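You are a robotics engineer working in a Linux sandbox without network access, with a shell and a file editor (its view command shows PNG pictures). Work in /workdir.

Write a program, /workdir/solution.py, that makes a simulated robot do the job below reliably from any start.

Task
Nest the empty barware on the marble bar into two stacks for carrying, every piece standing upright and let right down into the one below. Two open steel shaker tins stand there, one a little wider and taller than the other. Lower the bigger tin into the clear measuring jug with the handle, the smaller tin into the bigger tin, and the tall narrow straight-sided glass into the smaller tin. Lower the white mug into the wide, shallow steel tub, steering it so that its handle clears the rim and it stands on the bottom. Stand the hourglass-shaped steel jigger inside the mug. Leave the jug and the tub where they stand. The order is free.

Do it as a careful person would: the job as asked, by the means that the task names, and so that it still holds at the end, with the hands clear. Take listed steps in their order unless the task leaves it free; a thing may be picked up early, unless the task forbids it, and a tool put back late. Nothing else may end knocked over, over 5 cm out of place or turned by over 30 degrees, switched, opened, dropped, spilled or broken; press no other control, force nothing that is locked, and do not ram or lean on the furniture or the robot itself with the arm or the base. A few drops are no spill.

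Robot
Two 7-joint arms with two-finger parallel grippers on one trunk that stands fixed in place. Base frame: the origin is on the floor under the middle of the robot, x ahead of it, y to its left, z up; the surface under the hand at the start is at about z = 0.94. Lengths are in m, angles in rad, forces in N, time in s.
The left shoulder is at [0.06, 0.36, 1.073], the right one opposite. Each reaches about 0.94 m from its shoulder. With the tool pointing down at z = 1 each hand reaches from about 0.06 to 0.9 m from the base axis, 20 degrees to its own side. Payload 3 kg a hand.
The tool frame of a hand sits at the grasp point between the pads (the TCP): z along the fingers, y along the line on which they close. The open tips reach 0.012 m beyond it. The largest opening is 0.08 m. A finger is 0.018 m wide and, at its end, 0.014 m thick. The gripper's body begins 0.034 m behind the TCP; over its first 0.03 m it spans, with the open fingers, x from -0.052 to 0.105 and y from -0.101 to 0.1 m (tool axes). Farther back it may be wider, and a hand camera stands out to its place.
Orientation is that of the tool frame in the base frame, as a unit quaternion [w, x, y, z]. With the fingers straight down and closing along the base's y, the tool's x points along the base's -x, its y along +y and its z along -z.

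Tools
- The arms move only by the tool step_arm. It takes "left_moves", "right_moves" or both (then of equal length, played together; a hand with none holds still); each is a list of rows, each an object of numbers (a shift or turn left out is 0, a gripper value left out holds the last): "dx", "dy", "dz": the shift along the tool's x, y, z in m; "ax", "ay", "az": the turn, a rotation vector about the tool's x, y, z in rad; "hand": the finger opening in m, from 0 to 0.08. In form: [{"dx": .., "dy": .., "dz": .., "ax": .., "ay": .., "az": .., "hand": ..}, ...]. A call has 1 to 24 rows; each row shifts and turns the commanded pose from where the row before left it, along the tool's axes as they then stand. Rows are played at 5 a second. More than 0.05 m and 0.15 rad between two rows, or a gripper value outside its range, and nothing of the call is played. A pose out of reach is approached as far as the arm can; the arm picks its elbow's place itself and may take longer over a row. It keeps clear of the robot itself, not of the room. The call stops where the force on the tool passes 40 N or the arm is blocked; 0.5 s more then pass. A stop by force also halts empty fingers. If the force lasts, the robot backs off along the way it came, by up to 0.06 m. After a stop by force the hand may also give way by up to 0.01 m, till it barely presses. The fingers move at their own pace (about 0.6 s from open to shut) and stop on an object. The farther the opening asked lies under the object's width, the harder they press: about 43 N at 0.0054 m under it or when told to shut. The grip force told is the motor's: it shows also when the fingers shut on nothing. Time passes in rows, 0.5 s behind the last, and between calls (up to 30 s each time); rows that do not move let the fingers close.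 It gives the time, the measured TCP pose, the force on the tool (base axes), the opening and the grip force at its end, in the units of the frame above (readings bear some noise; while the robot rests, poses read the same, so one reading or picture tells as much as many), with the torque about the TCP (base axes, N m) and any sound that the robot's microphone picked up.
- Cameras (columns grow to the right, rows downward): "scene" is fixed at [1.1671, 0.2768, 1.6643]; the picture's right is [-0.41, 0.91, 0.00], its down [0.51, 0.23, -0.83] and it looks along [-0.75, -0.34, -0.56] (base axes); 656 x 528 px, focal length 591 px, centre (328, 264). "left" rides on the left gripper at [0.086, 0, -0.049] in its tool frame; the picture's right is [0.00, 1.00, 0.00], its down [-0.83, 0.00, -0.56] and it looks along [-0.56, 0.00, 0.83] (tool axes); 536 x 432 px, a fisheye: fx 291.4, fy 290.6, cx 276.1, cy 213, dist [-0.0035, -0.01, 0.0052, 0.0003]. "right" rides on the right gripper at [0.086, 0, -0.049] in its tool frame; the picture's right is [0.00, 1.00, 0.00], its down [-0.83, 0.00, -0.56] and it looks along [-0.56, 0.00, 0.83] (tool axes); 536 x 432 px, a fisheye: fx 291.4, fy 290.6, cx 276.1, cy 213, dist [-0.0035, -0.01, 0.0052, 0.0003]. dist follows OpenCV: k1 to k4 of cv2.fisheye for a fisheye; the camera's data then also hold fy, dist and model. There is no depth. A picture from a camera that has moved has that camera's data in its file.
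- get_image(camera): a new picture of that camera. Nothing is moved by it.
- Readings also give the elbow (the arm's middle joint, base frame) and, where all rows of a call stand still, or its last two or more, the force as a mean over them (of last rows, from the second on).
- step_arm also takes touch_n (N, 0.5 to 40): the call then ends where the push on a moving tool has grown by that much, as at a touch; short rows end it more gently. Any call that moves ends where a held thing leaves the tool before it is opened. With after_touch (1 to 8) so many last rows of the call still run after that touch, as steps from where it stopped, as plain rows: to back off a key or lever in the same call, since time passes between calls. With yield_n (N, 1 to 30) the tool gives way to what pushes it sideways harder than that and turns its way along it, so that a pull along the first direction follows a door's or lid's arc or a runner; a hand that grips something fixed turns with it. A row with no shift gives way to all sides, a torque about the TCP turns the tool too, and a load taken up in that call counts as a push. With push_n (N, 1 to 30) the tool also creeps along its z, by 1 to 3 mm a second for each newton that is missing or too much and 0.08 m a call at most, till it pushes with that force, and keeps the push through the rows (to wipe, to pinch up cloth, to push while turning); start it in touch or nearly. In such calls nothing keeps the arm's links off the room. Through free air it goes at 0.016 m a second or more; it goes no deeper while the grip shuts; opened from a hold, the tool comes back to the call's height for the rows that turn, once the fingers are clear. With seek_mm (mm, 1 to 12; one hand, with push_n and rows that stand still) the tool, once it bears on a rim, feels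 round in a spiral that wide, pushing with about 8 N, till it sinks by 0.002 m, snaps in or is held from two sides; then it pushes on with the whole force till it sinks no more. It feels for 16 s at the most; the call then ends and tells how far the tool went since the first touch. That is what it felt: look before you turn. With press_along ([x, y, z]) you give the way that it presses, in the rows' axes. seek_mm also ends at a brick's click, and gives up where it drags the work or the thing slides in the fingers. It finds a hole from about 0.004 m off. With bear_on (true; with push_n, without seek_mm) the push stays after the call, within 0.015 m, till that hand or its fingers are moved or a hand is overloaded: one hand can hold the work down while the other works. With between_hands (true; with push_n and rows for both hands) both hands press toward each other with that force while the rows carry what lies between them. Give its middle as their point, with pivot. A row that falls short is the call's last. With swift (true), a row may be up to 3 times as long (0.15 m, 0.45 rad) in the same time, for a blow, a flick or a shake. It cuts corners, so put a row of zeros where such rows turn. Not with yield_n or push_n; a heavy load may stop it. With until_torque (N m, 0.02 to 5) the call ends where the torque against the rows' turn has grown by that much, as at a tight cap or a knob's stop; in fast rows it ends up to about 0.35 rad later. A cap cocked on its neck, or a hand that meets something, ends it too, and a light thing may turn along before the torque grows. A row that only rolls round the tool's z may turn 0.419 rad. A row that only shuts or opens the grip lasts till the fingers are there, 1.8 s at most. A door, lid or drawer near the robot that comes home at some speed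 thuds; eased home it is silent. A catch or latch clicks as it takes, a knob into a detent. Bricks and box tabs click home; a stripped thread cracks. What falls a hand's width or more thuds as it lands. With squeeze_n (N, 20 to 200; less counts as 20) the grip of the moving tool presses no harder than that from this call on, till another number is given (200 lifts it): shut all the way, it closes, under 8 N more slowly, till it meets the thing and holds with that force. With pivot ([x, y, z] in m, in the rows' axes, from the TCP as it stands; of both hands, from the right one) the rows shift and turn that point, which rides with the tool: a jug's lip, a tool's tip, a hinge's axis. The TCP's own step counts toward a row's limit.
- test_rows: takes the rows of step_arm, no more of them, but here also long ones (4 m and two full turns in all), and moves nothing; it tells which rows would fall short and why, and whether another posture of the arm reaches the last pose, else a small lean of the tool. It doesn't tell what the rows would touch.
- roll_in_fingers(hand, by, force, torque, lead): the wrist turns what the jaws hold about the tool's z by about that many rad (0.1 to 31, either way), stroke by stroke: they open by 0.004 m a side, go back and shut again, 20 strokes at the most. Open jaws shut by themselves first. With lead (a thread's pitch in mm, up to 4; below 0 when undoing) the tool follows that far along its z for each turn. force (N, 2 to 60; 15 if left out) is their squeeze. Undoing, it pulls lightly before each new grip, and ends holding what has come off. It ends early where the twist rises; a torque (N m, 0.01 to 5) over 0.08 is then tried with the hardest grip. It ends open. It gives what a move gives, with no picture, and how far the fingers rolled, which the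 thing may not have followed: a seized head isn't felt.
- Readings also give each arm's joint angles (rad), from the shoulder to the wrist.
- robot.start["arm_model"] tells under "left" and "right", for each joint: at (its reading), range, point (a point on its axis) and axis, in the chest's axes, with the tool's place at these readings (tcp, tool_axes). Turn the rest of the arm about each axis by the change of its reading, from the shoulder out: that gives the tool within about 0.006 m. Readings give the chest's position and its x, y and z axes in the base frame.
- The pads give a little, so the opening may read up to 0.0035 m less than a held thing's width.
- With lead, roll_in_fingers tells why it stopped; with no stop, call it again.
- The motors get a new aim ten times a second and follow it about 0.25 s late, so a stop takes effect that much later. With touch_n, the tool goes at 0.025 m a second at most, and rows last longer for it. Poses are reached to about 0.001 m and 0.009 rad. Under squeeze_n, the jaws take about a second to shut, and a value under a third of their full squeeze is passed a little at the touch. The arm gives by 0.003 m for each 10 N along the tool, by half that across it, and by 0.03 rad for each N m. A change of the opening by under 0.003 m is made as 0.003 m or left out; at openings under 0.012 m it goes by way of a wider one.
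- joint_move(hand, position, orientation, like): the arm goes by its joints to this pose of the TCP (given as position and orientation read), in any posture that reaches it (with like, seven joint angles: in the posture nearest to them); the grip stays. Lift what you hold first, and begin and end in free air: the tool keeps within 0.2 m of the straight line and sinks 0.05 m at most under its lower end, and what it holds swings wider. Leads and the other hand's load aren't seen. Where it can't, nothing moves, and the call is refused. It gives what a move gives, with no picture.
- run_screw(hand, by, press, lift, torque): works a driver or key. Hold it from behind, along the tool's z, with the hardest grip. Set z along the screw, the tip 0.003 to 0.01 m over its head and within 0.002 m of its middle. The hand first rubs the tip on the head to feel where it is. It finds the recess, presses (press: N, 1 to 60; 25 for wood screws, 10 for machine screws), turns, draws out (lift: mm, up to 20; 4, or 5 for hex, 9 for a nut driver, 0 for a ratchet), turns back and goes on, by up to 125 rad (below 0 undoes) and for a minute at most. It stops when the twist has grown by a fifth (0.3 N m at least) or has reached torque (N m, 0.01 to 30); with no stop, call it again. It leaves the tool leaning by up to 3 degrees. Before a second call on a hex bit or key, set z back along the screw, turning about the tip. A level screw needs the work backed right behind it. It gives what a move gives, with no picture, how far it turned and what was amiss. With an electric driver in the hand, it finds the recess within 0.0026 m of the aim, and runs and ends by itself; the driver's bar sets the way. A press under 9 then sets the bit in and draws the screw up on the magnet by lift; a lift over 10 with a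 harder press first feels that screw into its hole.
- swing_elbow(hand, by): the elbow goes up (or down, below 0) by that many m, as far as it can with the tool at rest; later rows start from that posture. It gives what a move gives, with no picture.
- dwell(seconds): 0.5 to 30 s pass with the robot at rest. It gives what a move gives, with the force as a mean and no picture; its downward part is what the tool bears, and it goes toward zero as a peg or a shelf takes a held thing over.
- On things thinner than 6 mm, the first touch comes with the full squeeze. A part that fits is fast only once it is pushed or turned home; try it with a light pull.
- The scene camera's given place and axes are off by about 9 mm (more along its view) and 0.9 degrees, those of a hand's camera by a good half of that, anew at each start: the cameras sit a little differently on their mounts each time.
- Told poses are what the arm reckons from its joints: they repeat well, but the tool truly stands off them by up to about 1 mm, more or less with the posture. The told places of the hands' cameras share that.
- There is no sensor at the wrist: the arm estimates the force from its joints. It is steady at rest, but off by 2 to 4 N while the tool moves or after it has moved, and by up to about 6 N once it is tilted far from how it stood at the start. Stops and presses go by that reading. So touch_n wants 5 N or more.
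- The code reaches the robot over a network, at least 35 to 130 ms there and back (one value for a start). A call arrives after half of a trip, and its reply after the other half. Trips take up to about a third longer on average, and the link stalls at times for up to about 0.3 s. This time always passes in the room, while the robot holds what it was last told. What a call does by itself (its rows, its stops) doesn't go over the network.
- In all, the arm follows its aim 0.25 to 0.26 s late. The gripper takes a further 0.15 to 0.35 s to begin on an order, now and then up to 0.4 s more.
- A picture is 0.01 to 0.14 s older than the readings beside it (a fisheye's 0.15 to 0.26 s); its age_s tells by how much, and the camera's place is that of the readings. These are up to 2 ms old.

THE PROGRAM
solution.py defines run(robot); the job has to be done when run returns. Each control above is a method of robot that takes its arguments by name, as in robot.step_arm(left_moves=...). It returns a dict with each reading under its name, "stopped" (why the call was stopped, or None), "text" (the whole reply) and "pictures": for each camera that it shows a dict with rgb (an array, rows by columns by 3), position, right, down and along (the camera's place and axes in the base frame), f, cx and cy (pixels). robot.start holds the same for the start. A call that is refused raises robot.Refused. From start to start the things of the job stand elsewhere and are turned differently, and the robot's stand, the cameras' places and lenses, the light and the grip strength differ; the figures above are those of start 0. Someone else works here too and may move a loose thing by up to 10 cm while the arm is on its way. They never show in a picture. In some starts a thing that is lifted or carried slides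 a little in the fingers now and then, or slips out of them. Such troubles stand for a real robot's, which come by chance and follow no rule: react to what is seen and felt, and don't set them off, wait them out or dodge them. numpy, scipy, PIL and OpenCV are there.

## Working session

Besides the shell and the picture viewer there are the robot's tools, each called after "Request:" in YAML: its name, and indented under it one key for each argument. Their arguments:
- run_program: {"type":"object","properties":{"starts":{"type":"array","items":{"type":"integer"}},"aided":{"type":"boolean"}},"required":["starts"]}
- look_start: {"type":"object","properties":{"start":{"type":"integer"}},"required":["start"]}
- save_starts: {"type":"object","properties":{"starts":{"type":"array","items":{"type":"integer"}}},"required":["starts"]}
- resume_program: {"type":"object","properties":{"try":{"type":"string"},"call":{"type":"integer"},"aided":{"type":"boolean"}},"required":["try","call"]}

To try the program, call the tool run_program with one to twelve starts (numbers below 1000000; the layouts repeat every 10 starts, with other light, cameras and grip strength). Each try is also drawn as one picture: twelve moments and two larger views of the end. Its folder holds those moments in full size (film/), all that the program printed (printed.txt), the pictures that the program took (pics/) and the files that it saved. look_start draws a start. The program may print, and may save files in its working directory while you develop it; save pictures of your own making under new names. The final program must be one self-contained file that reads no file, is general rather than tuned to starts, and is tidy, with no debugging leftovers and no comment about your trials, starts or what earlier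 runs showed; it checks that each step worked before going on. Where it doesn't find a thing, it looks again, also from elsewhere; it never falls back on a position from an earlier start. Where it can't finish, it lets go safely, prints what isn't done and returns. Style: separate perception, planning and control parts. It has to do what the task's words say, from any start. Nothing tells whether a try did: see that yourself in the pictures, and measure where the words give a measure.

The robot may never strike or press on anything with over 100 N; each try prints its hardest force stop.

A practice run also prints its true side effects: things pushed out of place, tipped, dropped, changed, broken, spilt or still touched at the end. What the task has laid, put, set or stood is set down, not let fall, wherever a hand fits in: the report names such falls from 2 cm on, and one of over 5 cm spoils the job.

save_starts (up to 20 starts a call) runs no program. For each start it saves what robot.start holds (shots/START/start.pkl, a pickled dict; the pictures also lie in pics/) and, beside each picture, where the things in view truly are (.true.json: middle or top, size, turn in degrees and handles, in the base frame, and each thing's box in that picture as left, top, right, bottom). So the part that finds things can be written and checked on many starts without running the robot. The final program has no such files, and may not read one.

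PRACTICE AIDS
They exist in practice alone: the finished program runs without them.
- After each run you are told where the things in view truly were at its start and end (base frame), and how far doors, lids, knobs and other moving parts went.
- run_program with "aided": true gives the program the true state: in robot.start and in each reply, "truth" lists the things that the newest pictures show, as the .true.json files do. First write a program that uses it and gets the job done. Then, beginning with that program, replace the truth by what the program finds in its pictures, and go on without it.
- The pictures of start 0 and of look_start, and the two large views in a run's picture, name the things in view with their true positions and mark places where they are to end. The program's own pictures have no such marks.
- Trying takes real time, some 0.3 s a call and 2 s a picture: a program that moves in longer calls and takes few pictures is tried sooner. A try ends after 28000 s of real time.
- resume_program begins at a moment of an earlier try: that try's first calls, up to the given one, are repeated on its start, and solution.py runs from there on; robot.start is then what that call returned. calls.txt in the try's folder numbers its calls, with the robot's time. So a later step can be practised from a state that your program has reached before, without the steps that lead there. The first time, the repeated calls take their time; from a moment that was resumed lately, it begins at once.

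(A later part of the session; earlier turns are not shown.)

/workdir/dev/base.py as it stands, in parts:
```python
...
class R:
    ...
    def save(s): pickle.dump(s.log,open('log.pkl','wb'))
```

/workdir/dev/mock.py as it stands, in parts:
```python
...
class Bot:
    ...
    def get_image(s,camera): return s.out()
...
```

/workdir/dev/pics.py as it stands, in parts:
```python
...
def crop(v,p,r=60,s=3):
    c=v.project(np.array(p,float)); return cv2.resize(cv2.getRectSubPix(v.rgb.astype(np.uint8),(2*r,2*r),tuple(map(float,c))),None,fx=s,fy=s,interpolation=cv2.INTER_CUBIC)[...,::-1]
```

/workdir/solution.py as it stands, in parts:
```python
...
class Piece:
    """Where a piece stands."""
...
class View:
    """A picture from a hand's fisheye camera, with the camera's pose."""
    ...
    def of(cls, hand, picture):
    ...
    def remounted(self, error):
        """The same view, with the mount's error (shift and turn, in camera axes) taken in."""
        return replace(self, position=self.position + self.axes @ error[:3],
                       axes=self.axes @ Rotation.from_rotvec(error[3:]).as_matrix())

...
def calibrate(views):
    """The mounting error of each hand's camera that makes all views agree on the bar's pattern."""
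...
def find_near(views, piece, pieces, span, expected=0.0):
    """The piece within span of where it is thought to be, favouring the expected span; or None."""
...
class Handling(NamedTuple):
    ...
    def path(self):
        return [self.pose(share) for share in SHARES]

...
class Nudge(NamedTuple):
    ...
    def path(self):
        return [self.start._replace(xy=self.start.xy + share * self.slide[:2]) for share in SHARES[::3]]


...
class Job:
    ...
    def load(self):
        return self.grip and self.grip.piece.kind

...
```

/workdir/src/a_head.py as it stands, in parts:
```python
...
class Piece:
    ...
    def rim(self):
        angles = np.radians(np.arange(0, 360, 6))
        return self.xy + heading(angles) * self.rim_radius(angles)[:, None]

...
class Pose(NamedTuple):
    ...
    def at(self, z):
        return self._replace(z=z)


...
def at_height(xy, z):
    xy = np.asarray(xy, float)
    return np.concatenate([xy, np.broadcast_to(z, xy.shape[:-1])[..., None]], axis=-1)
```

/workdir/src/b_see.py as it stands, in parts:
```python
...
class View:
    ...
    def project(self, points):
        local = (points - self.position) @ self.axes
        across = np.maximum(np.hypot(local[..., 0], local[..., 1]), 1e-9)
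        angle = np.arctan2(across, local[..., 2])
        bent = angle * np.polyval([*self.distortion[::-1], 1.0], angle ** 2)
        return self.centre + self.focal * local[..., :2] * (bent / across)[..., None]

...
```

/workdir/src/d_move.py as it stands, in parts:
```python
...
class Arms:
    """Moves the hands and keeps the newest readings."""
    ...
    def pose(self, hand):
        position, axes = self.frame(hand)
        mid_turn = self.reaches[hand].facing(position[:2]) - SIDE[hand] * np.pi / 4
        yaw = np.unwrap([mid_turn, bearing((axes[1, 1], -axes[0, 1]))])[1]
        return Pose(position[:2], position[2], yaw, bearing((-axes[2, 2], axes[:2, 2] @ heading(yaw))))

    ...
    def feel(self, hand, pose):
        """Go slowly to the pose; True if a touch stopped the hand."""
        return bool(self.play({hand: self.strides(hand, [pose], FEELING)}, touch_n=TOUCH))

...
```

Request:
run_program:
  starts: [120,121,122,123,124,125,126,127,128,129]

```text
start 120: the program ran to its end; ended at 406 s after 243 calls; force stops 0; side effects: none; picture: runs/030_start120/film.png
truly, at the start (base frame, m): extra large spare shaker tin middle [0.418, 0.056, 0.997], turned 62.0 degrees; measuring jug middle [0.378, -0.126, 1.012], turned -173.0 degrees; shaker tin middle [0.735, -0.045, 0.99], turned -38.0 degrees; tall spoon glass middle [0.363, 0.288, 1.015], turned 15.0 degrees; mug middle [0.416, -0.283, 0.987], turned 54.0 degrees; steel ice tub middle [0.638, -0.282, 0.976], turned 166.0 degrees; steel jigger middle [0.658, 0.1, 0.992], turned -35.0 degrees; steel ice tongs middle [0.572, -0.485, 0.951], turned -82.0 degrees
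truly, at the end (base frame, m): extra large spare shaker tin middle [0.393, -0.125, 1.001], turned 63.0 degrees; measuring jug middle [0.378, -0.126, 1.012], turned -173.0 degrees; shaker tin middle [0.392, -0.124, 0.999], turned -28.0 degrees; tall spoon glass middle [0.393, -0.123, 1.043], turned -12.0 degrees; mug middle [0.637, -0.291, 0.991], turned 9.0 degrees; steel ice tub middle [0.638, -0.282, 0.976], turned 166.0 degrees; steel jigger middle [0.618, -0.295, 1.003], turned 30.0 degrees; coaster middle [0.44, -0.58, 0.943], turned -78.0 degrees
truly, parts that move: white flip lid turns from 0 (shut) to 165 (open) degrees: -0 at the start, -0 to -0 on the way, -0 at the end
jigger: stopped in row 6 (right hand): the held thing left the tool; the commanded pose is now the measured one; looking again
Both stacks are nested.

start 121: the program ran to its end; ended at 264 s after 149 calls; force stops 0; side effects: none; picture: runs/030_start121/film.png
truly, at the start (base frame, m): extra large spare shaker tin middle [0.232, 0.043, 0.997], turned 122.0 degrees; measuring jug middle [0.435, -0.072, 1.012], turned -101.0 degrees; shaker tin middle [0.617, 0.177, 0.99], turned -84.0 degrees; tall spoon glass middle [0.408, 0.422, 1.015], turned -160.0 degrees; mug middle [0.244, -0.377, 0.987], turned 35.0 degrees; steel ice tub middle [0.634, -0.158, 0.976], turned 148.0 degrees; steel jigger middle [0.513, 0.135, 0.992], turned -139.0 degrees; steel pourer middle [0.877, 0.103, 1.257], turned -88.0 degrees; steel ice tongs middle [0.559, -0.401, 0.951], turned -82.0 degrees
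truly, at the end (base frame, m): extra large spare shaker tin middle [0.437, -0.056, 1.001], turned 93.0 degrees; measuring jug middle [0.435, -0.072, 1.012], turned -101.0 degrees; shaker tin middle [0.437, -0.055, 0.999], turned -113.0 degrees; tall spoon glass middle [0.437, -0.055, 1.043], turned 143.0 degrees; mug middle [0.632, -0.161, 0.991], turned 63.0 degrees; steel ice tub middle [0.634, -0.158, 0.976], turned 148.0 degrees; steel jigger middle [0.624, -0.178, 1.003], turned -154.0 degrees; coaster middle [0.39, -0.53, 0.943], turned -78.0 degrees; bar spoon middle [0.515, 0.518, 0.945], turned -86.0 degrees
truly, parts that move: white flip lid turns from 0 (shut) to 165 (open) degrees: -0 at the start, -0 to -0 on the way, -0 at the end; coaster drawer slides from 0 (shut) to 330 (open) mm: 0 at the start, 0 to 0 on the way, 0 at the end
Both stacks are nested.

start 122: the program ran to its end; ended at 263 s after 158 calls; force stops 0; side effects: none; picture: runs/030_start122/film.png
truly, at the start (base frame, m): extra large spare shaker tin middle [0.505, -0.014, 0.997], turned -160.0 degrees; measuring jug middle [0.351, 0.039, 1.012], turned -89.0 degrees; shaker tin middle [0.642, 0.289, 0.99], turned -106.0 degrees; tall spoon glass middle [0.47, 0.275, 1.015], turned -142.0 degrees; mug middle [0.399, -0.205, 0.987], turned 58.0 degrees; steel ice tub middle [0.623, -0.216, 0.976], turned -174.0 degrees; steel jigger middle [0.656, -0.078, 0.992], turned -97.0 degrees; coaster middle [0.49, -0.43, 0.943], turned -78.0 degrees; steel ice tongs middle [0.659, -0.423, 0.951], turned -82.0 degrees
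truly, at the end (base frame, m): extra large spare shaker tin middle [0.355, 0.054, 1.001], turned -140.0 degrees; measuring jug middle [0.351, 0.039, 1.012], turned -89.0 degrees; shaker tin middle [0.355, 0.054, 0.999], turned -145.0 degrees; tall spoon glass middle [0.355, 0.055, 1.043], turned -177.0 degrees; mug middle [0.62, -0.218, 0.991], turned 50.0 degrees; steel ice tub middle [0.623, -0.216, 0.976], turned -174.0 degrees; steel jigger middle [0.606, -0.233, 1.003], turned -110.0 degrees; coaster middle [0.49, -0.43, 0.943], turned -78.0 degrees
truly, parts that move: white flip lid turns from 0 (shut) to 165 (open) degrees: -0 at the start, -0 to -0 on the way, -0 at the end
bigger tin: the bigger tin is not seen where it was; looking again
Both stacks are nested.

start 123: the program ran to its end; ended at 550 s after 319 calls; force stops 0; side effects: none; picture: runs/030_start123/film.png
truly, at the start (base frame, m): extra large spare shaker tin middle [0.533, 0.157, 0.997], turned -84.0 degrees; measuring jug middle [0.507, -0.098, 1.012], turned -20.0 degrees; shaker tin middle [0.719, 0.262, 0.99], turned 84.0 degrees; tall spoon glass middle [0.366, 0.135, 1.015], turned 84.0 degrees; mug middle [0.325, -0.276, 0.987], turned 180.0 degrees; steel ice tub middle [0.717, -0.272, 0.976], turned 6.0 degrees; steel jigger middle [0.779, 0.106, 0.992], turned 70.0 degrees
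truly, at the end (base frame, m): extra large spare shaker tin middle [0.492, -0.092, 1.001], turned -107.0 degrees; measuring jug middle [0.507, -0.098, 1.012], turned -20.0 degrees; shaker tin middle [0.491, -0.093, 0.999], turned 46.0 degrees; tall spoon glass middle [0.492, -0.092, 1.043], turned 74.0 degrees; mug middle [0.72, -0.27, 0.991], turned 171.0 degrees; steel ice tub middle [0.717, -0.272, 0.976], turned 6.0 degrees; steel jigger middle [0.738, -0.273, 1.003], turned 65.0 degrees; coaster middle [0.49, -0.53, 0.943], turned -78.0 degrees
truly, parts that move: white flip lid turns from 0 (shut) to 165 (open) degrees: -0 at the start, -0 to -0 on the way, -0 at the end; coaster drawer slides from 0 (shut) to 330 (open) mm: 0 at the start, 0 to 0 on the way, 0 at the end
jigger: stopped in row 8 (right hand): the held thing left the tool; the commanded pose is now the measured one; looking again
jigger: the end in the fingers is too narrow to be its mouth; looking again
Both stacks are nested.

start 124: the program ran to its end; ended at 274 s after 163 calls; force stops 0; side effects: none; picture: runs/030_start124/film.png
truly, at the start (base frame, m): extra large spare shaker tin middle [0.309, 0.047, 0.997], turned -24.0 degrees; measuring jug middle [0.406, -0.193, 1.012], turned -96.0 degrees; shaker tin middle [0.685, -0.108, 0.99], turned 97.0 degrees; tall spoon glass middle [0.266, 0.211, 1.015], turned -148.0 degrees; mug middle [0.242, -0.288, 0.987], turned 19.0 degrees; steel ice tub middle [0.593, -0.278, 0.976], turned 1.0 degrees; steel jigger middle [0.577, -0.139, 0.992], turned -75.0 degrees; steel ice tongs middle [0.559, -0.522, 0.951], turned -82.0 degrees; steel pourer middle [0.877, 0.103, 1.257], turned -88.0 degrees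; coaster middle [0.39, -0.53, 0.943], turned -78.0 degrees; steel screw cap middle [0.868, 0.008, 1.104], turned -90.0 degrees
truly, at the end (base frame, m): extra large spare shaker tin middle [0.409, -0.177, 1.001], turned -55.0 degrees; measuring jug middle [0.406, -0.193, 1.012], turned -96.0 degrees; shaker tin middle [0.409, -0.175, 0.999], turned 103.0 degrees; tall spoon glass middle [0.408, -0.176, 1.043], turned -170.0 degrees; mug middle [0.589, -0.276, 0.991], turned 4.0 degrees; steel ice tub middle [0.576, -0.273, 0.976], turned -1.0 degrees; steel jigger middle [0.57, -0.277, 1.003], turned -119.0 degrees; coaster middle [0.39, -0.53, 0.943], turned -78.0 degrees; bar spoon middle [0.515, 0.518, 0.945], turned -86.0 degrees
truly, parts that move: white flip lid turns from 0 (shut) to 165 (open) degrees: -0 at the start, -0 to -0 on the way, -0 at the end
jigger: stopped in row 5 (right hand): the held thing left the tool; the commanded pose is now the measured one; looking again
Both stacks are nested.

start 125: the program ran to its end; ended at 250 s after 146 calls; force stops 0; side effects: none; picture: runs/030_start125/film.png
truly, at the start (base frame, m): extra large spare shaker tin middle [0.339, 0.169, 0.997], turned 157.0 degrees; measuring jug middle [0.401, -0.134, 1.012], turned -26.0 degrees; shaker tin middle [0.653, -0.02, 0.99], turned 86.0 degrees; tall spoon glass middle [0.388, 0.304, 1.015], turned -108.0 degrees; mug middle [0.424, -0.309, 0.987], turned 129.0 degrees; steel ice tub middle [0.675, -0.326, 0.976], turned 173.0 degrees; steel jigger middle [0.677, -0.133, 0.992], turned -84.0 degrees
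truly, at the end (base frame, m): extra large spare shaker tin middle [0.387, -0.124, 1.001], turned 131.0 degrees; measuring jug middle [0.401, -0.134, 1.012], turned -26.0 degrees; shaker tin middle [0.386, -0.123, 0.999], turned 92.0 degrees; tall spoon glass middle [0.386, -0.123, 1.043], turned -158.0 degrees; mug middle [0.677, -0.328, 0.991], turned 128.0 degrees; steel ice tub middle [0.675, -0.326, 0.976], turned 173.0 degrees; steel jigger middle [0.688, -0.344, 1.003], turned -102.0 degrees; coaster middle [0.44, -0.68, 0.943], turned -78.0 degrees
truly, parts that move: white flip lid turns from 0 (shut) to 165 (open) degrees: -0 at the start, -0 to -0 on the way, -0 at the end; kitchen scale tare button slides from 0 (shut) to 2 (open) mm: -0 at the start, -0 to -0 on the way, -0 at the end; coaster drawer slides from 0 (shut) to 330 (open) mm: 0 at the start, 0 to 0 on the way, 0 at the end
Both stacks are nested.

start 126: the program ran to its end; ended at 256 s after 146 calls; force stops 0; side effects: none; picture: runs/030_start126/film.png
truly, at the start (base frame, m): extra large spare shaker tin middle [0.386, 0.397, 0.997], turned -121.0 degrees; measuring jug middle [0.306, 0.099, 1.012], turned 136.0 degrees; shaker tin middle [0.578, 0.243, 0.99], turned -107.0 degrees; tall spoon glass middle [0.401, 0.277, 1.015], turned -105.0 degrees; mug middle [0.285, -0.224, 0.987], turned -82.0 degrees; steel ice tub middle [0.642, -0.154, 0.976], turned 162.0 degrees; steel jigger middle [0.599, 0.036, 0.992], turned 175.0 degrees; bar spoon middle [0.514, 0.518, 0.945], turned -86.0 degrees; steel pourer middle [0.877, 0.103, 1.257], turned -88.0 degrees; steel screw cap middle [0.868, 0.008, 1.104], turned -90.0 degrees; white flip lid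 middle [0.883, -0.047, 1.123], turned to -0.0 degrees (shut 0.0, open 165.0); shaker cap middle [0.842, 0.471, 1.007], turned -90.0 degrees
truly, at the end (base frame, m): extra large spare shaker tin middle [0.316, 0.088, 1.001], turned -98.0 degrees; measuring jug middle [0.306, 0.099, 1.012], turned 135.0 degrees; shaker tin middle [0.316, 0.088, 0.999], turned -141.0 degrees; tall spoon glass middle [0.316, 0.088, 1.043], turned -139.0 degrees; mug middle [0.641, -0.152, 0.991], turned -97.0 degrees; steel ice tub middle [0.642, -0.154, 0.976], turned 162.0 degrees; steel jigger middle [0.643, -0.133, 1.003], turned 155.0 degrees; coaster middle [0.39, -0.53, 0.943], turned -78.0 degrees; bar spoon middle [0.514, 0.518, 0.945], turned -86.0 degrees
truly, parts that move: white flip lid turns from 0 (shut) to 165 (open) degrees: -0 at the start, -0 to -0 on the way, -0 at the end; linen drawer slides from 0 (shut) to 330 (open) mm: 0 at the start, 0 to 0 on the way, 0 at the end
Both stacks are nested.

start 127: the program ran to its end; ended at 253 s after 148 calls; force stops 0; side effects: none; picture: runs/030_start127/film.png
truly, at the start (base frame, m): extra large spare shaker tin middle [0.384, 0.38, 0.997], turned -103.0 degrees; measuring jug middle [0.463, -0.002, 1.012], turned 146.0 degrees; shaker tin middle [0.649, 0.074, 0.99], turned -2.0 degrees; tall spoon glass middle [0.365, 0.169, 1.015], turned -20.0 degrees; mug middle [0.395, -0.33, 0.987], turned 58.0 degrees; steel ice tub middle [0.78, -0.179, 0.976], turned 29.0 degrees; steel jigger middle [0.63, -0.055, 0.992], turned 78.0 degrees
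truly, at the end (base frame, m): extra large spare shaker tin middle [0.475, -0.01, 1.001], turned -148.0 degrees; measuring jug middle [0.463, -0.002, 1.012], turned 146.0 degrees; shaker tin middle [0.474, -0.011, 0.999], turned -25.0 degrees; tall spoon glass middle [0.475, -0.01, 1.043], turned -29.0 degrees; mug middle [0.778, -0.183, 0.991], turned 70.0 degrees; steel ice tub middle [0.78, -0.179, 0.976], turned 29.0 degrees; steel jigger middle [0.771, -0.2, 1.003], turned 63.0 degrees; coaster middle [0.49, -0.53, 0.943], turned -78.0 degrees
truly, parts that move: white flip lid turns from 0 (shut) to 165 (open) degrees: -0 at the start, -0 to -0 on the way, -0 at the end
Both stacks are nested.

start 128: the program ran to its end; ended at 274 s after 160 calls; force stops 0; side effects: none; picture: runs/030_start128/film.png
truly, at the start (base frame, m): extra large spare shaker tin middle [0.467, 0.323, 0.997], turned -26.0 degrees; measuring jug middle [0.377, -0.092, 1.012], turned 81.0 degrees; shaker tin middle [0.648, 0.223, 0.99], turned 61.0 degrees; tall spoon glass middle [0.343, 0.341, 1.015], turned -145.0 degrees; mug middle [0.431, -0.372, 0.987], turned 124.0 degrees; steel ice tub middle [0.628, -0.13, 0.976], turned 50.0 degrees; steel jigger middle [0.787, 0.103, 0.992], turned -150.0 degrees
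truly, at the end (base frame, m): extra large spare shaker tin middle [0.375, -0.105, 1.001], turned -122.0 degrees; measuring jug middle [0.377, -0.092, 1.012], turned 81.0 degrees; shaker tin middle [0.376, -0.104, 0.999], turned 17.0 degrees; tall spoon glass middle [0.376, -0.105, 1.043], turned 163.0 degrees; mug middle [0.629, -0.132, 0.991], turned 152.0 degrees; steel ice tub middle [0.628, -0.13, 0.976], turned 50.0 degrees; steel jigger middle [0.645, -0.141, 1.003], turned -172.0 degrees; coaster middle [0.49, -0.53, 0.943], turned -78.0 degrees
truly, parts that move: white flip lid turns from 0 (shut) to 165 (open) degrees: -0 at the start, -0 to -0 on the way, -0 at the end
smaller tin: the smaller tin is not seen where it was; looking again
Both stacks are nested.

start 129: the program ran to its end; ended at 255 s after 150 calls; force stops 0; side effects: none; picture: runs/030_start129/film.png
truly, at the start (base frame, m): extra large spare shaker tin middle [0.484, 0.147, 0.997], turned 109.0 degrees; measuring jug middle [0.424, -0.214, 1.012], turned 64.0 degrees; shaker tin middle [0.66, -0.182, 0.99], turned 88.0 degrees; tall spoon glass middle [0.579, 0.361, 1.015], turned 68.0 degrees; mug middle [0.422, -0.415, 0.987], turned -130.0 degrees; steel ice tub middle [0.836, -0.419, 0.976], turned -37.0 degrees; steel jigger middle [0.786, 0.019, 0.992], turned 160.0 degrees; steel ice tongs middle [0.668, -0.485, 0.951], turned -82.0 degrees
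truly, at the end (base frame, m): extra large spare shaker tin middle [0.417, -0.227, 1.001], turned 79.0 degrees; measuring jug middle [0.424, -0.214, 1.012], turned 64.0 degrees; shaker tin middle [0.418, -0.227, 0.999], turned 92.0 degrees; tall spoon glass middle [0.418, -0.226, 1.043], turned 10.0 degrees; mug middle [0.839, -0.419, 0.991], turned 171.0 degrees; steel ice tub middle [0.836, -0.419, 0.976], turned -37.0 degrees; steel jigger middle [0.858, -0.42, 1.003], turned 128.0 degrees; coaster middle [0.54, -0.58, 0.943], turned -78.0 degrees
truly, parts that move: white flip lid turns from 0 (shut) to 165 (open) degrees: -0 at the start, -0 to -0 on the way, -0 at the end; coaster drawer slides from 0 (shut) to 330 (open) mm: 0 at the start, 0 to 0 on the way, 0 at the end
Both stacks are nested.
```

View /workdir/runs/030_start124/film.png

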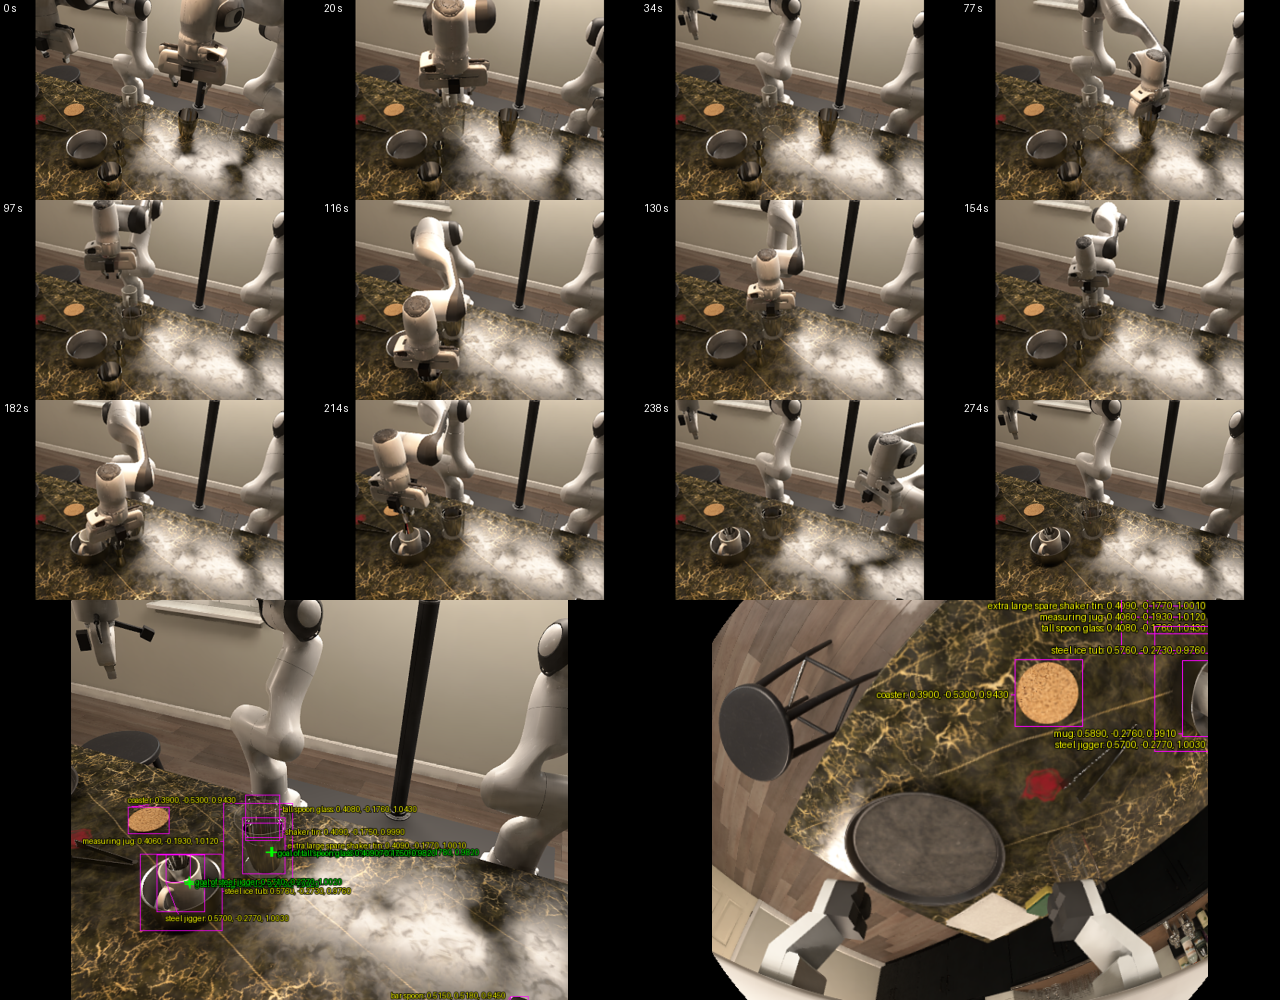

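```bash
cd /workdir && cut -c1-200 runs/030_start124/calls.txt | sed -n 85,165p; ls runs/030_start124/pics | grep png | tr '\n' ' '
```

```text
85 145.9 s step_arm
86 148.0 s step_arm
87 154.4 s step_arm
88 154.5 s test_rows
89 159.9 s step_arm
90 161.1 s step_arm
91 162.2 s dwell
92 162.2 s get_image
93 163.1 s step_arm
94 167.9 s step_arm
95 170.3 s step_arm
96 172.5 s step_arm
97 173.6 s dwell
98 173.6 s get_image
99 175.4 s step_arm
100 176.5 s dwell
101 176.6 s get_image
102 177.1 s test_rows
103 179.5 s step_arm
104 182.1 s step_arm
105 183.2 s dwell
106 183.3 s get_image
107 184.1 s step_arm
108 186.1 s step_arm
109 188.1 s step_arm
110 188.4 s test_rows
111 189.8 s step_arm
112 192.0 s step_arm
113 194.0 s step_arm
114 195.1 s dwell
115 195.2 s get_image
116 197.1 s step_arm
117 198.2 s dwell
118 198.3 s get_image
119 198.8 s test_rows
120 200.4 s step_arm
121 202.6 s step_arm
122 203.7 s dwell
123 203.8 s get_image
124 204.6 s step_arm
125 206.6 s step_arm
126 208.6 s step_arm
127 208.7 s test_rows
128 212.7 s step_arm
129 213.7 s dwell
130 213.8 s get_image
131 214.7 s step_arm
132 220.0 s step_arm
133 222.0 s step_arm
134 224.2 s step_arm
135 225.3 s dwell
136 225.4 s get_image
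137 227.4 s step_arm
138 228.5 s dwell
139 228.6 s get_image
140 232.4 s step_arm
141 232.5 s test_rows
142 234.1 s step_arm
143 237.6 s step_arm
144 238.7 s dwell
145 238.8 s get_image
146 240.4 s step_arm
147 243.1 s step_arm
148 245.1 s step_arm
149 245.2 s test_rows
150 250.7 s step_arm
151 251.9 s step_arm
152 253.0 s dwell
153 253.1 s get_image
154 253.9 s step_arm
155 260.3 s step_arm
156 262.3 s step_arm
157 264.3 s step_arm
158 265.4 s dwell
159 265.5 s get_image
160 267.4 s step_arm
161 268.5 s dwell
162 268.6 s get_image
163 273.6 s step_arm
000_left.png 000_right.png 000_scene.png 003_left.png 004_right.png 008_left.png 009_right.png 012_left.png 013_right.png 017_left.png 018_right.png 021_left.png 022_right.png 026_left.png 027_right.png 030_left.png 031_right.png 035_left.png 036_right.png 039_left.png 040_right.png 049_right.png 058_right.png 066_right.png 069_right.png 075_right.png 084_right.png 092_right.png 096_right.png 101_right.png 111_right.png 119_right.png 122_right.png 128_right.png 138_right.png 141_right.png 147_right.png 155_right.png 162_right.png 165_right.png 172_left.png 181_left.png 188_left.png 191_left.png 
```

```bash
cd /workdir && cat > /tmp/m124.py <<'E'
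import sys, json, glob, numpy as np
sys.path.insert(0,'/workdir')
from PIL import Image, ImageDraw
import solution as S
d='/workdir/runs/030_start124/pics/'
def view(n):
    j=json.load(open(d+n+'.json')); j['rgb']=np.array(Image.open(d+n+'.png').convert('RGB'))
    return S.View.of(n.split('_')[1], j)
names=sorted(p.split('/')[-1][:-4] for p in glob.glob(d+'*.png') if 'scene' not in p and '/000' not in p)
print(json.load(open(d+names[0]+'.json')).keys())
m=S.calibrate([view(n) for n in names[:18]])
for n in names[18:]:
    v=view(n); v=v.remounted(m[v.hand])
    p=S.find_near([v], S.Piece(S.TUB,np.array([0.585,-0.276])), {}, 0.03)
    print(n, np.round(v.position,3), None if p is None else np.round(p.xy,4))
sel=['111_right','119_right','122_right','128_right','138_right','141_right','147_right','155_right','162_right']
W=Image.new('RGB',(536*3,432*3))
for i,n in enumerate(sel):
    im=Image.open(d+n+'.png').convert('RGB'); ImageDraw.Draw(im).text((5,5),n,fill=(255,255,0)); W.paste(im,((i%3)*536,(i//3)*432))
W.save('/tmp/m124.png')
E
python3 /tmp/m124.py; rm -rf /workdir/__pycache__
```

```text
dict_keys(['position', 'right', 'down', 'along', 'f', 'cx', 'cy', 'fy', 'dist', 'model', 'age_s'])
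049_right [ 0.261 -0.019  1.134] None
058_right [ 0.333 -0.21   1.264] None
066_right [ 0.312 -0.301  1.257] [ 0.5903 -0.2777]
069_right [ 0.245 -0.178  1.257] [ 0.5902 -0.2767]
075_right [ 0.606 -0.133  1.122] [ 0.5894 -0.2737]
084_right [ 0.333 -0.211  1.252] [ 0.5906 -0.2776]
092_right [ 0.311 -0.3    1.256] [ 0.5902 -0.2777]
096_right [ 0.246 -0.178  1.258] [ 0.5904 -0.2769]
101_right [ 0.154 -0.316  1.13 ] None
111_right [ 0.499 -0.286  1.185] None
119_right [ 0.443 -0.366  1.257] [ 0.5757 -0.2732]
122_right [ 0.42  -0.229  1.257] [ 0.5756 -0.2721]
128_right [ 0.524 -0.201  1.127] [ 0.5746 -0.272 ]
138_right [ 0.472 -0.253  1.256] [ 0.5758 -0.2731]
141_right [ 0.417 -0.124  1.257] [ 0.5751 -0.2717]
147_right [ 0.528 -0.203  1.126] [ 0.5747 -0.2721]
155_right [ 0.49  -0.286  1.209] [ 0.5761 -0.2732]
162_right [ 0.441 -0.364  1.257] [ 0.5757 -0.2732]
165_right [ 0.418 -0.225  1.256] [ 0.5754 -0.2722]
172_left [0.195 0.263 1.172] None
181_left [ 0.36  -0.103  1.28 ] None
188_left [ 0.269 -0.09   1.258] None
191_left [ 0.387 -0.015  1.256] [ 0.5743 -0.27  ]
```

View /tmp/m124.png

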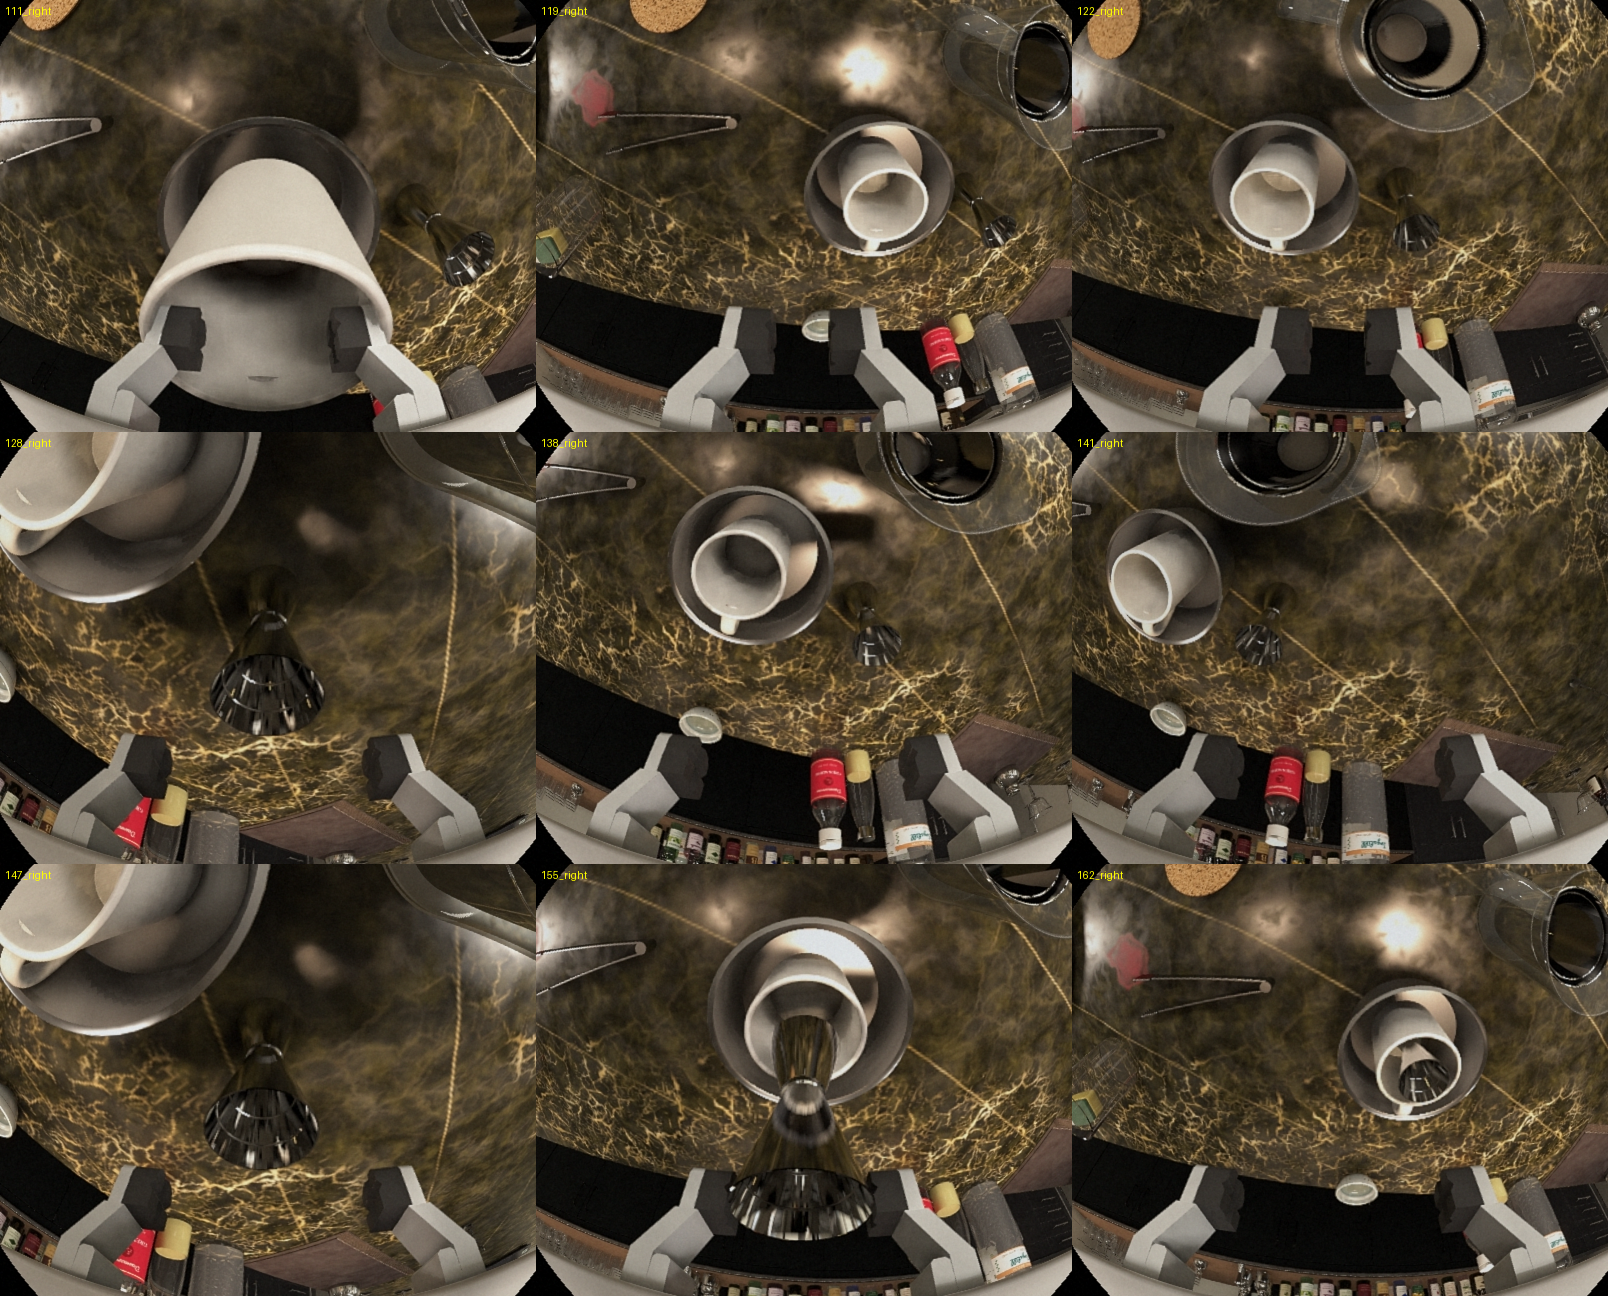

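```bash
cd /workdir && cat > /tmp/m124b.py <<'E'
exec(open('/tmp/m124.py').read().split("for n in names[18:]")[0])
import cv2
v=view('111_right').remounted(m['right'])
im=cv2.resize(v.rgb.astype(np.uint8),None,fx=3,fy=3,interpolation=cv2.INTER_CUBIC)
im=(255*(im/255.)**0.6).astype(np.uint8)
for xy,c in (((0.5903,-0.2773),(0,255,0)),((0.5757,-0.2730),(255,0,0))):
    p=S.Piece(S.TUB,np.array(xy))
    for q in v.project(S.at_height(p.rim(),p.top)):
        cv2.circle(im,tuple(np.rint((q+0.5)*3-0.5).astype(int)),2,c,-1)
Image.fromarray(im[250:1000,350:1300]).save('/tmp/m124b.png')
E
python3 /tmp/m124b.py; rm -rf /workdir/__pycache__; ls runs/030_start124/film
```

```text
dict_keys(['position', 'right', 'down', 'along', 'f', 'cx', 'cy', 'fy', 'dist', 'model', 'age_s'])
00_0s.png
01_20s.png
02_34s.png
03_77s.png
04_97s.png
05_116s.png
06_130s.png
07_154s.png
08_182s.png
09_214s.png
10_238s.png
11_274s.png
```

View /tmp/m124b.png

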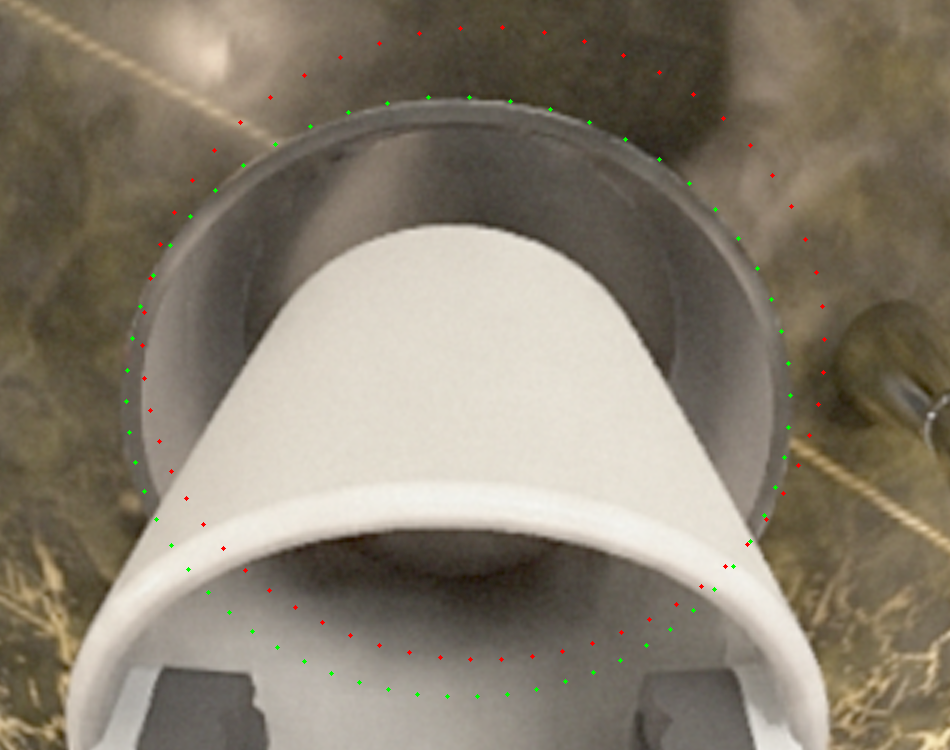

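```bash
cd /workdir && cat > /tmp/m124c.py <<'E'
import sys, json, glob, numpy as np, cv2
sys.dont_write_bytecode=True
sys.path.insert(0,'/workdir')
from PIL import Image, ImageDraw
import solution as S
tiles=[]
for run in sorted(glob.glob('/workdir/runs/029_*')+glob.glob('/workdir/runs/030_*')):
    best=None
    for p in sorted(glob.glob(run+'/pics/*.png')):
        if 'scene' in p: continue
        a=np.array(Image.open(p).convert('RGB')).astype(float)
        s=np.percentile(a[200:240,220:330].min(axis=2),15)+np.percentile(a[330:390,240:310].min(axis=2),30)
        if best is None or s>best[0]: best=(s,p)
    im=Image.open(best[1]).convert('RGB').crop((110,90,430,420)); ImageDraw.Draw(im).text((5,5),run[-3:]+' '+best[1].split('/')[-1],fill=(255,255,0)); tiles.append(im)
W=Image.new('RGB',(320*5,330*4))
for i,t in enumerate(tiles): W.paste(t,((i%5)*320,(i//5)*330))
W.save('/tmp/m124c.png')
E
python3 /tmp/m124c.py
```

```text
(no output)
```

View /tmp/m124c.png

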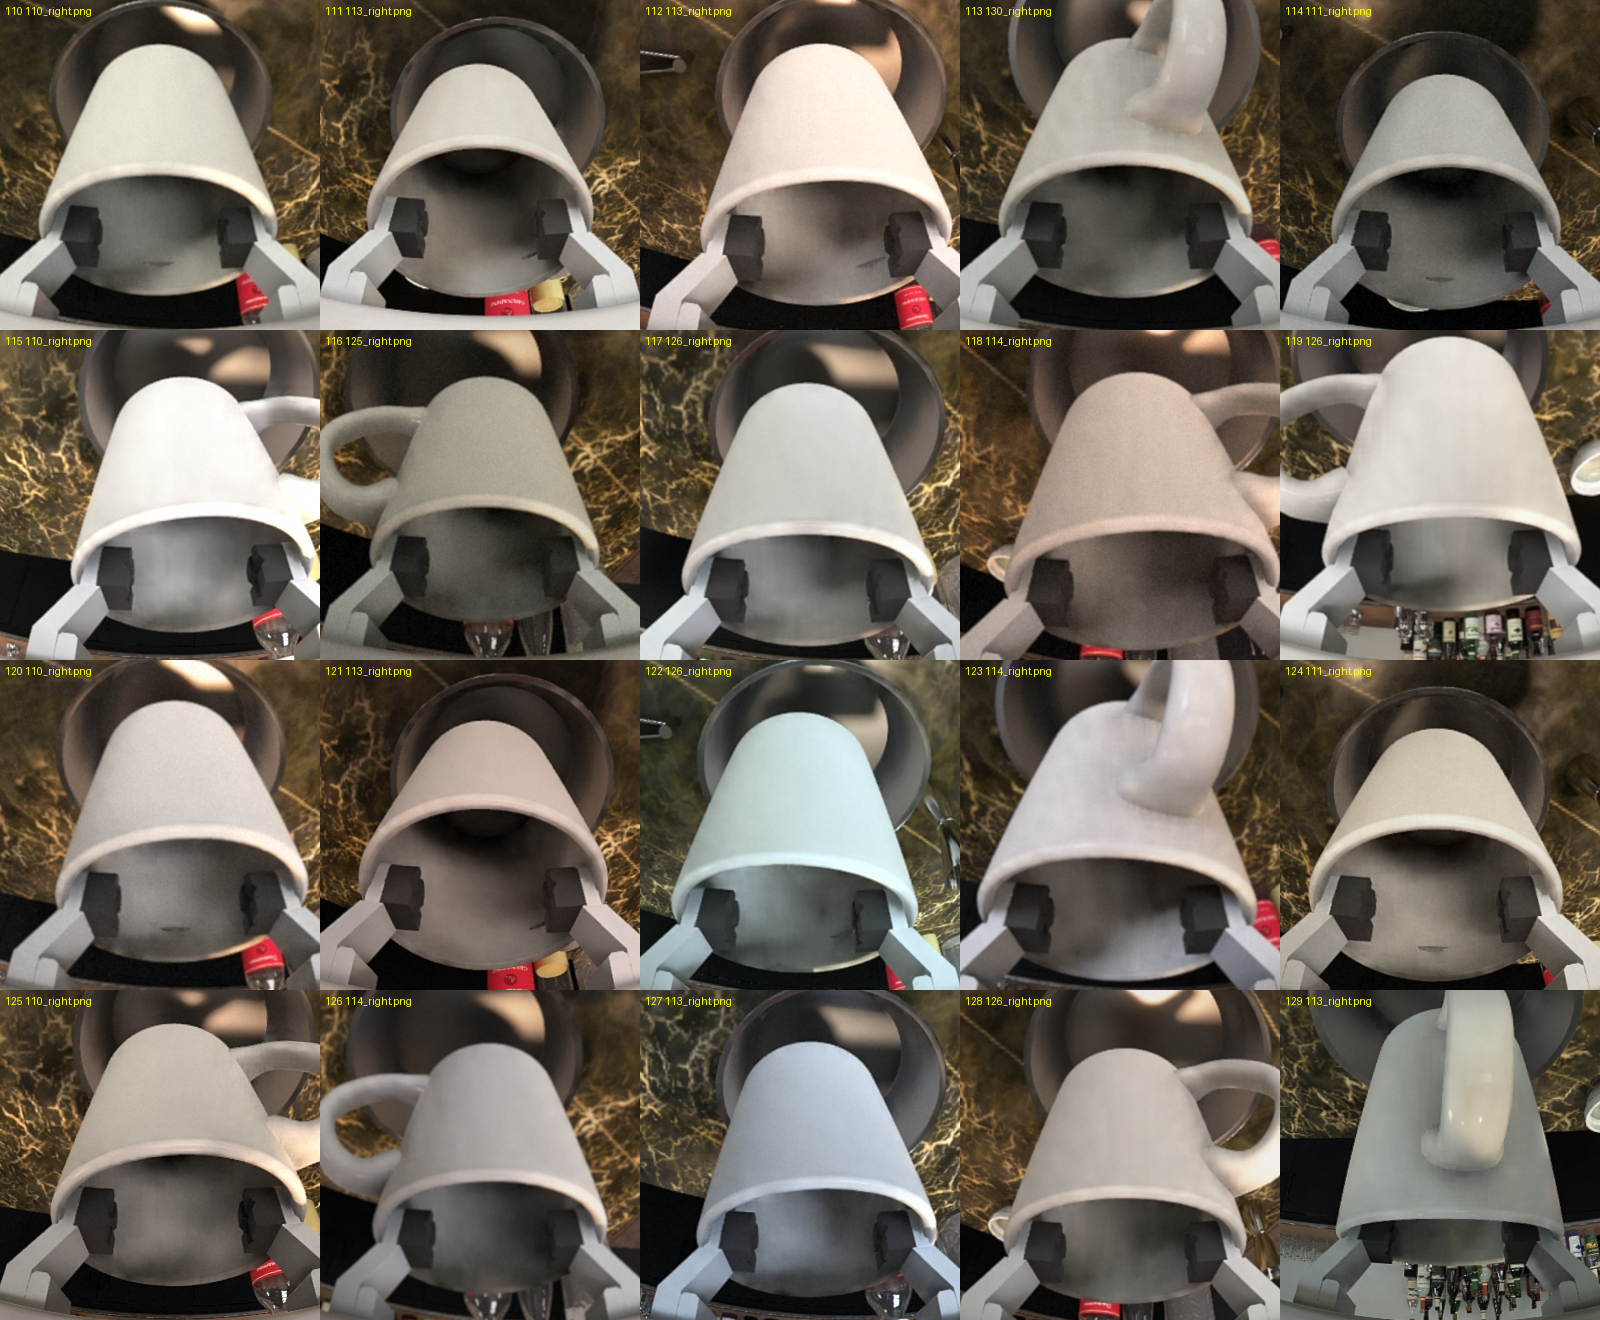

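```bash
cd /workdir && cp solution.py /workdir/old/solution_v3_final.py && cat mk.sh && ls src old && cat > solution.py <<'E'
import numpy as np
def show(r, tag):
    print(tag, 't', r.get('time_s'), 'pos', r.get('right_position'), 'w', r.get('right_width'), 'F', r.get('right_ft_force'), 'stopped', r.get('stopped'))
def truth(robot):
    r = robot.get_image(camera='scene')
    t = r['truth']
    items = t if isinstance(t, list) else t.get('things', t)
    for it in items:
        if any(k in str(it) for k in ("'mug'", 'ice tub')):
            print('   ', str(it)[:330])
def run(robot):
    show(robot.start, 'start'); print(robot.start['text'][:300])
    truth(robot)
    robot.get_image(camera='right')
E
```

```text
#!/bin/bash
cd /workdir; cat src/[a-e]_*.py > solution.py; [ "$1" = dev ] && cat dev/wrap.py >> solution.py; python3 -c "import solution"; rm -rf __pycache__
old:
a_head.py
b_calib.py
solution_v3_final.py
src_v1
src_v2
src_v3

src:
a_head.py
b_see.py
c_plan.py
d_move.py
e_job.py
```

Request:
resume_program:
  try: "030_start124"
  call: 94
  aided: true

```text
start 124: the program ran to its end; ended at 168 s after 2 calls; force stops 0; side effects: toddy mug is still touched; picture: runs/031_start124/film.png
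truly, at the start (base frame, m): extra large spare shaker tin middle [0.309, 0.047, 0.997], turned -24.0 degrees; measuring jug middle [0.406, -0.193, 1.012], turned -96.0 degrees; shaker tin middle [0.685, -0.108, 0.99], turned 97.0 degrees; tall spoon glass middle [0.266, 0.211, 1.015], turned -148.0 degrees; mug middle [0.242, -0.288, 0.987], turned 19.0 degrees; steel ice tub middle [0.593, -0.278, 0.976], turned 1.0 degrees; steel jigger middle [0.577, -0.139, 0.992], turned -75.0 degrees; steel ice tongs middle [0.559, -0.522, 0.951], turned -82.0 degrees; steel pourer middle [0.877, 0.103, 1.257], turned -88.0 degrees; coaster middle [0.39, -0.53, 0.943], turned -78.0 degrees; steel screw cap middle [0.868, 0.008, 1.104], turned -90.0 degrees
truly, at the end (base frame, m): extra large spare shaker tin middle [0.408, -0.177, 1.001], turned -54.0 degrees; measuring jug middle [0.406, -0.193, 1.012], turned -96.0 degrees; shaker tin middle [0.408, -0.176, 0.999], turned 103.0 degrees; tall spoon glass middle [0.266, 0.211, 1.015], turned -148.0 degrees; mug middle [0.589, -0.279, 0.992], turned 5.0 degrees; steel ice tub middle [0.576, -0.273, 0.976], turned -1.0 degrees; steel jigger middle [0.577, -0.139, 0.992], turned -75.0 degrees; steel ice tongs middle [0.559, -0.522, 0.951], turned -82.0 degrees; small white bowl middle [0.872, -0.279, 0.957], turned -90.0 degrees; coaster middle [0.39, -0.53, 0.943], turned -78.0 degrees; grenadine bottle middle [0.884, -0.047, 1.03], turned -65.0 degrees; white flip lid middle [0.883, -0.047, 1.123], turned to -0.0 degrees (shut 0.0, open 165.0); lemon juice bottle middle [0.868, 0.008, 1.025], turned -90.0 degrees; steel screw cap middle [0.868, 0.008, 1.104], turned -90.0 degrees; bar spoon middle [0.515, 0.518, 0.945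], turned -86.0 degrees; mixing glass middle [0.68, -0.697, 1.007], turned -90.0 degrees
truly, parts that move: white flip lid turns from 0 (shut) to 165 (open) degrees: -0 at the start, -0 to -0 on the way, -0 at the end
start t 167.9 pos [0.5716, -0.2797, 1.0366] w 0.0433 F [-0.1, 3.0, 0.7] stopped stopped in row 12 (right hand): the force on the tool changed by as much as was asked; the commanded pose now lies on the row's line, as far along as the tool got
time_s: 167.9
left_position: [0.3003, 0.6207, 1.2989]
left_orientation: [-0.002, -0.389, 0.921, -0.001]
left_ft_force: [-2.2, -0.5, -0.5]
left_ft_torque: [-0.13, -0.18, -0.09]
left_width: 0.0799
left_grip_force: 0.1
left_joint angles: [-0.044, -0.702, -0.478, 2.032, -0.305, 1.751, 0.323]
left_elbow:
    {'name': 'mug', 'centre': [0.589, -0.279, 0.992], 'size': [0.116, 0.078, 0.095], 'yaw': 5.0, 'tilt': 1, 'foot_top_z': [0.943, 1.04], 'handles': [[0.643, -0.274, 0.999]]}
    {'name': 'steel ice tub', 'centre': [0.576, -0.273, 0.976], 'size': [0.158, 0.154, 0.072], 'yaw': -1.0, 'tilt': 0, 'foot_top_z': [0.94, 1.012]}
```

```bash
cd /workdir && cp old/solution_v3_final.py solution.py && cat >> solution.py <<'E'

def truth(robot):
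    r = robot.get_image(camera='scene')
    out=[]
    for it in r['truth']:
        if it['name'] in ('mug','steel ice tub'):
            out.append(f"{it['name'][-3:]} {it['centre']} tilt {it['tilt']} z {it['foot_top_z']}")
    print('   ', ' | '.join(out))
def run(robot):
    a=Arms(robot); h='right'
    p=a.pose(h); print(p); truth(robot)
    for z in (1.10,1.07,1.055,1.048,1.044,1.041,1.039,1.037,1.035,1.033):
        t=a.feel(h,p.at(z)); print(z,t,a.readings['right_position'],a.readings['right_ft_force']); truth(robot)
        if t: break
E
```

```text
(no output)
```

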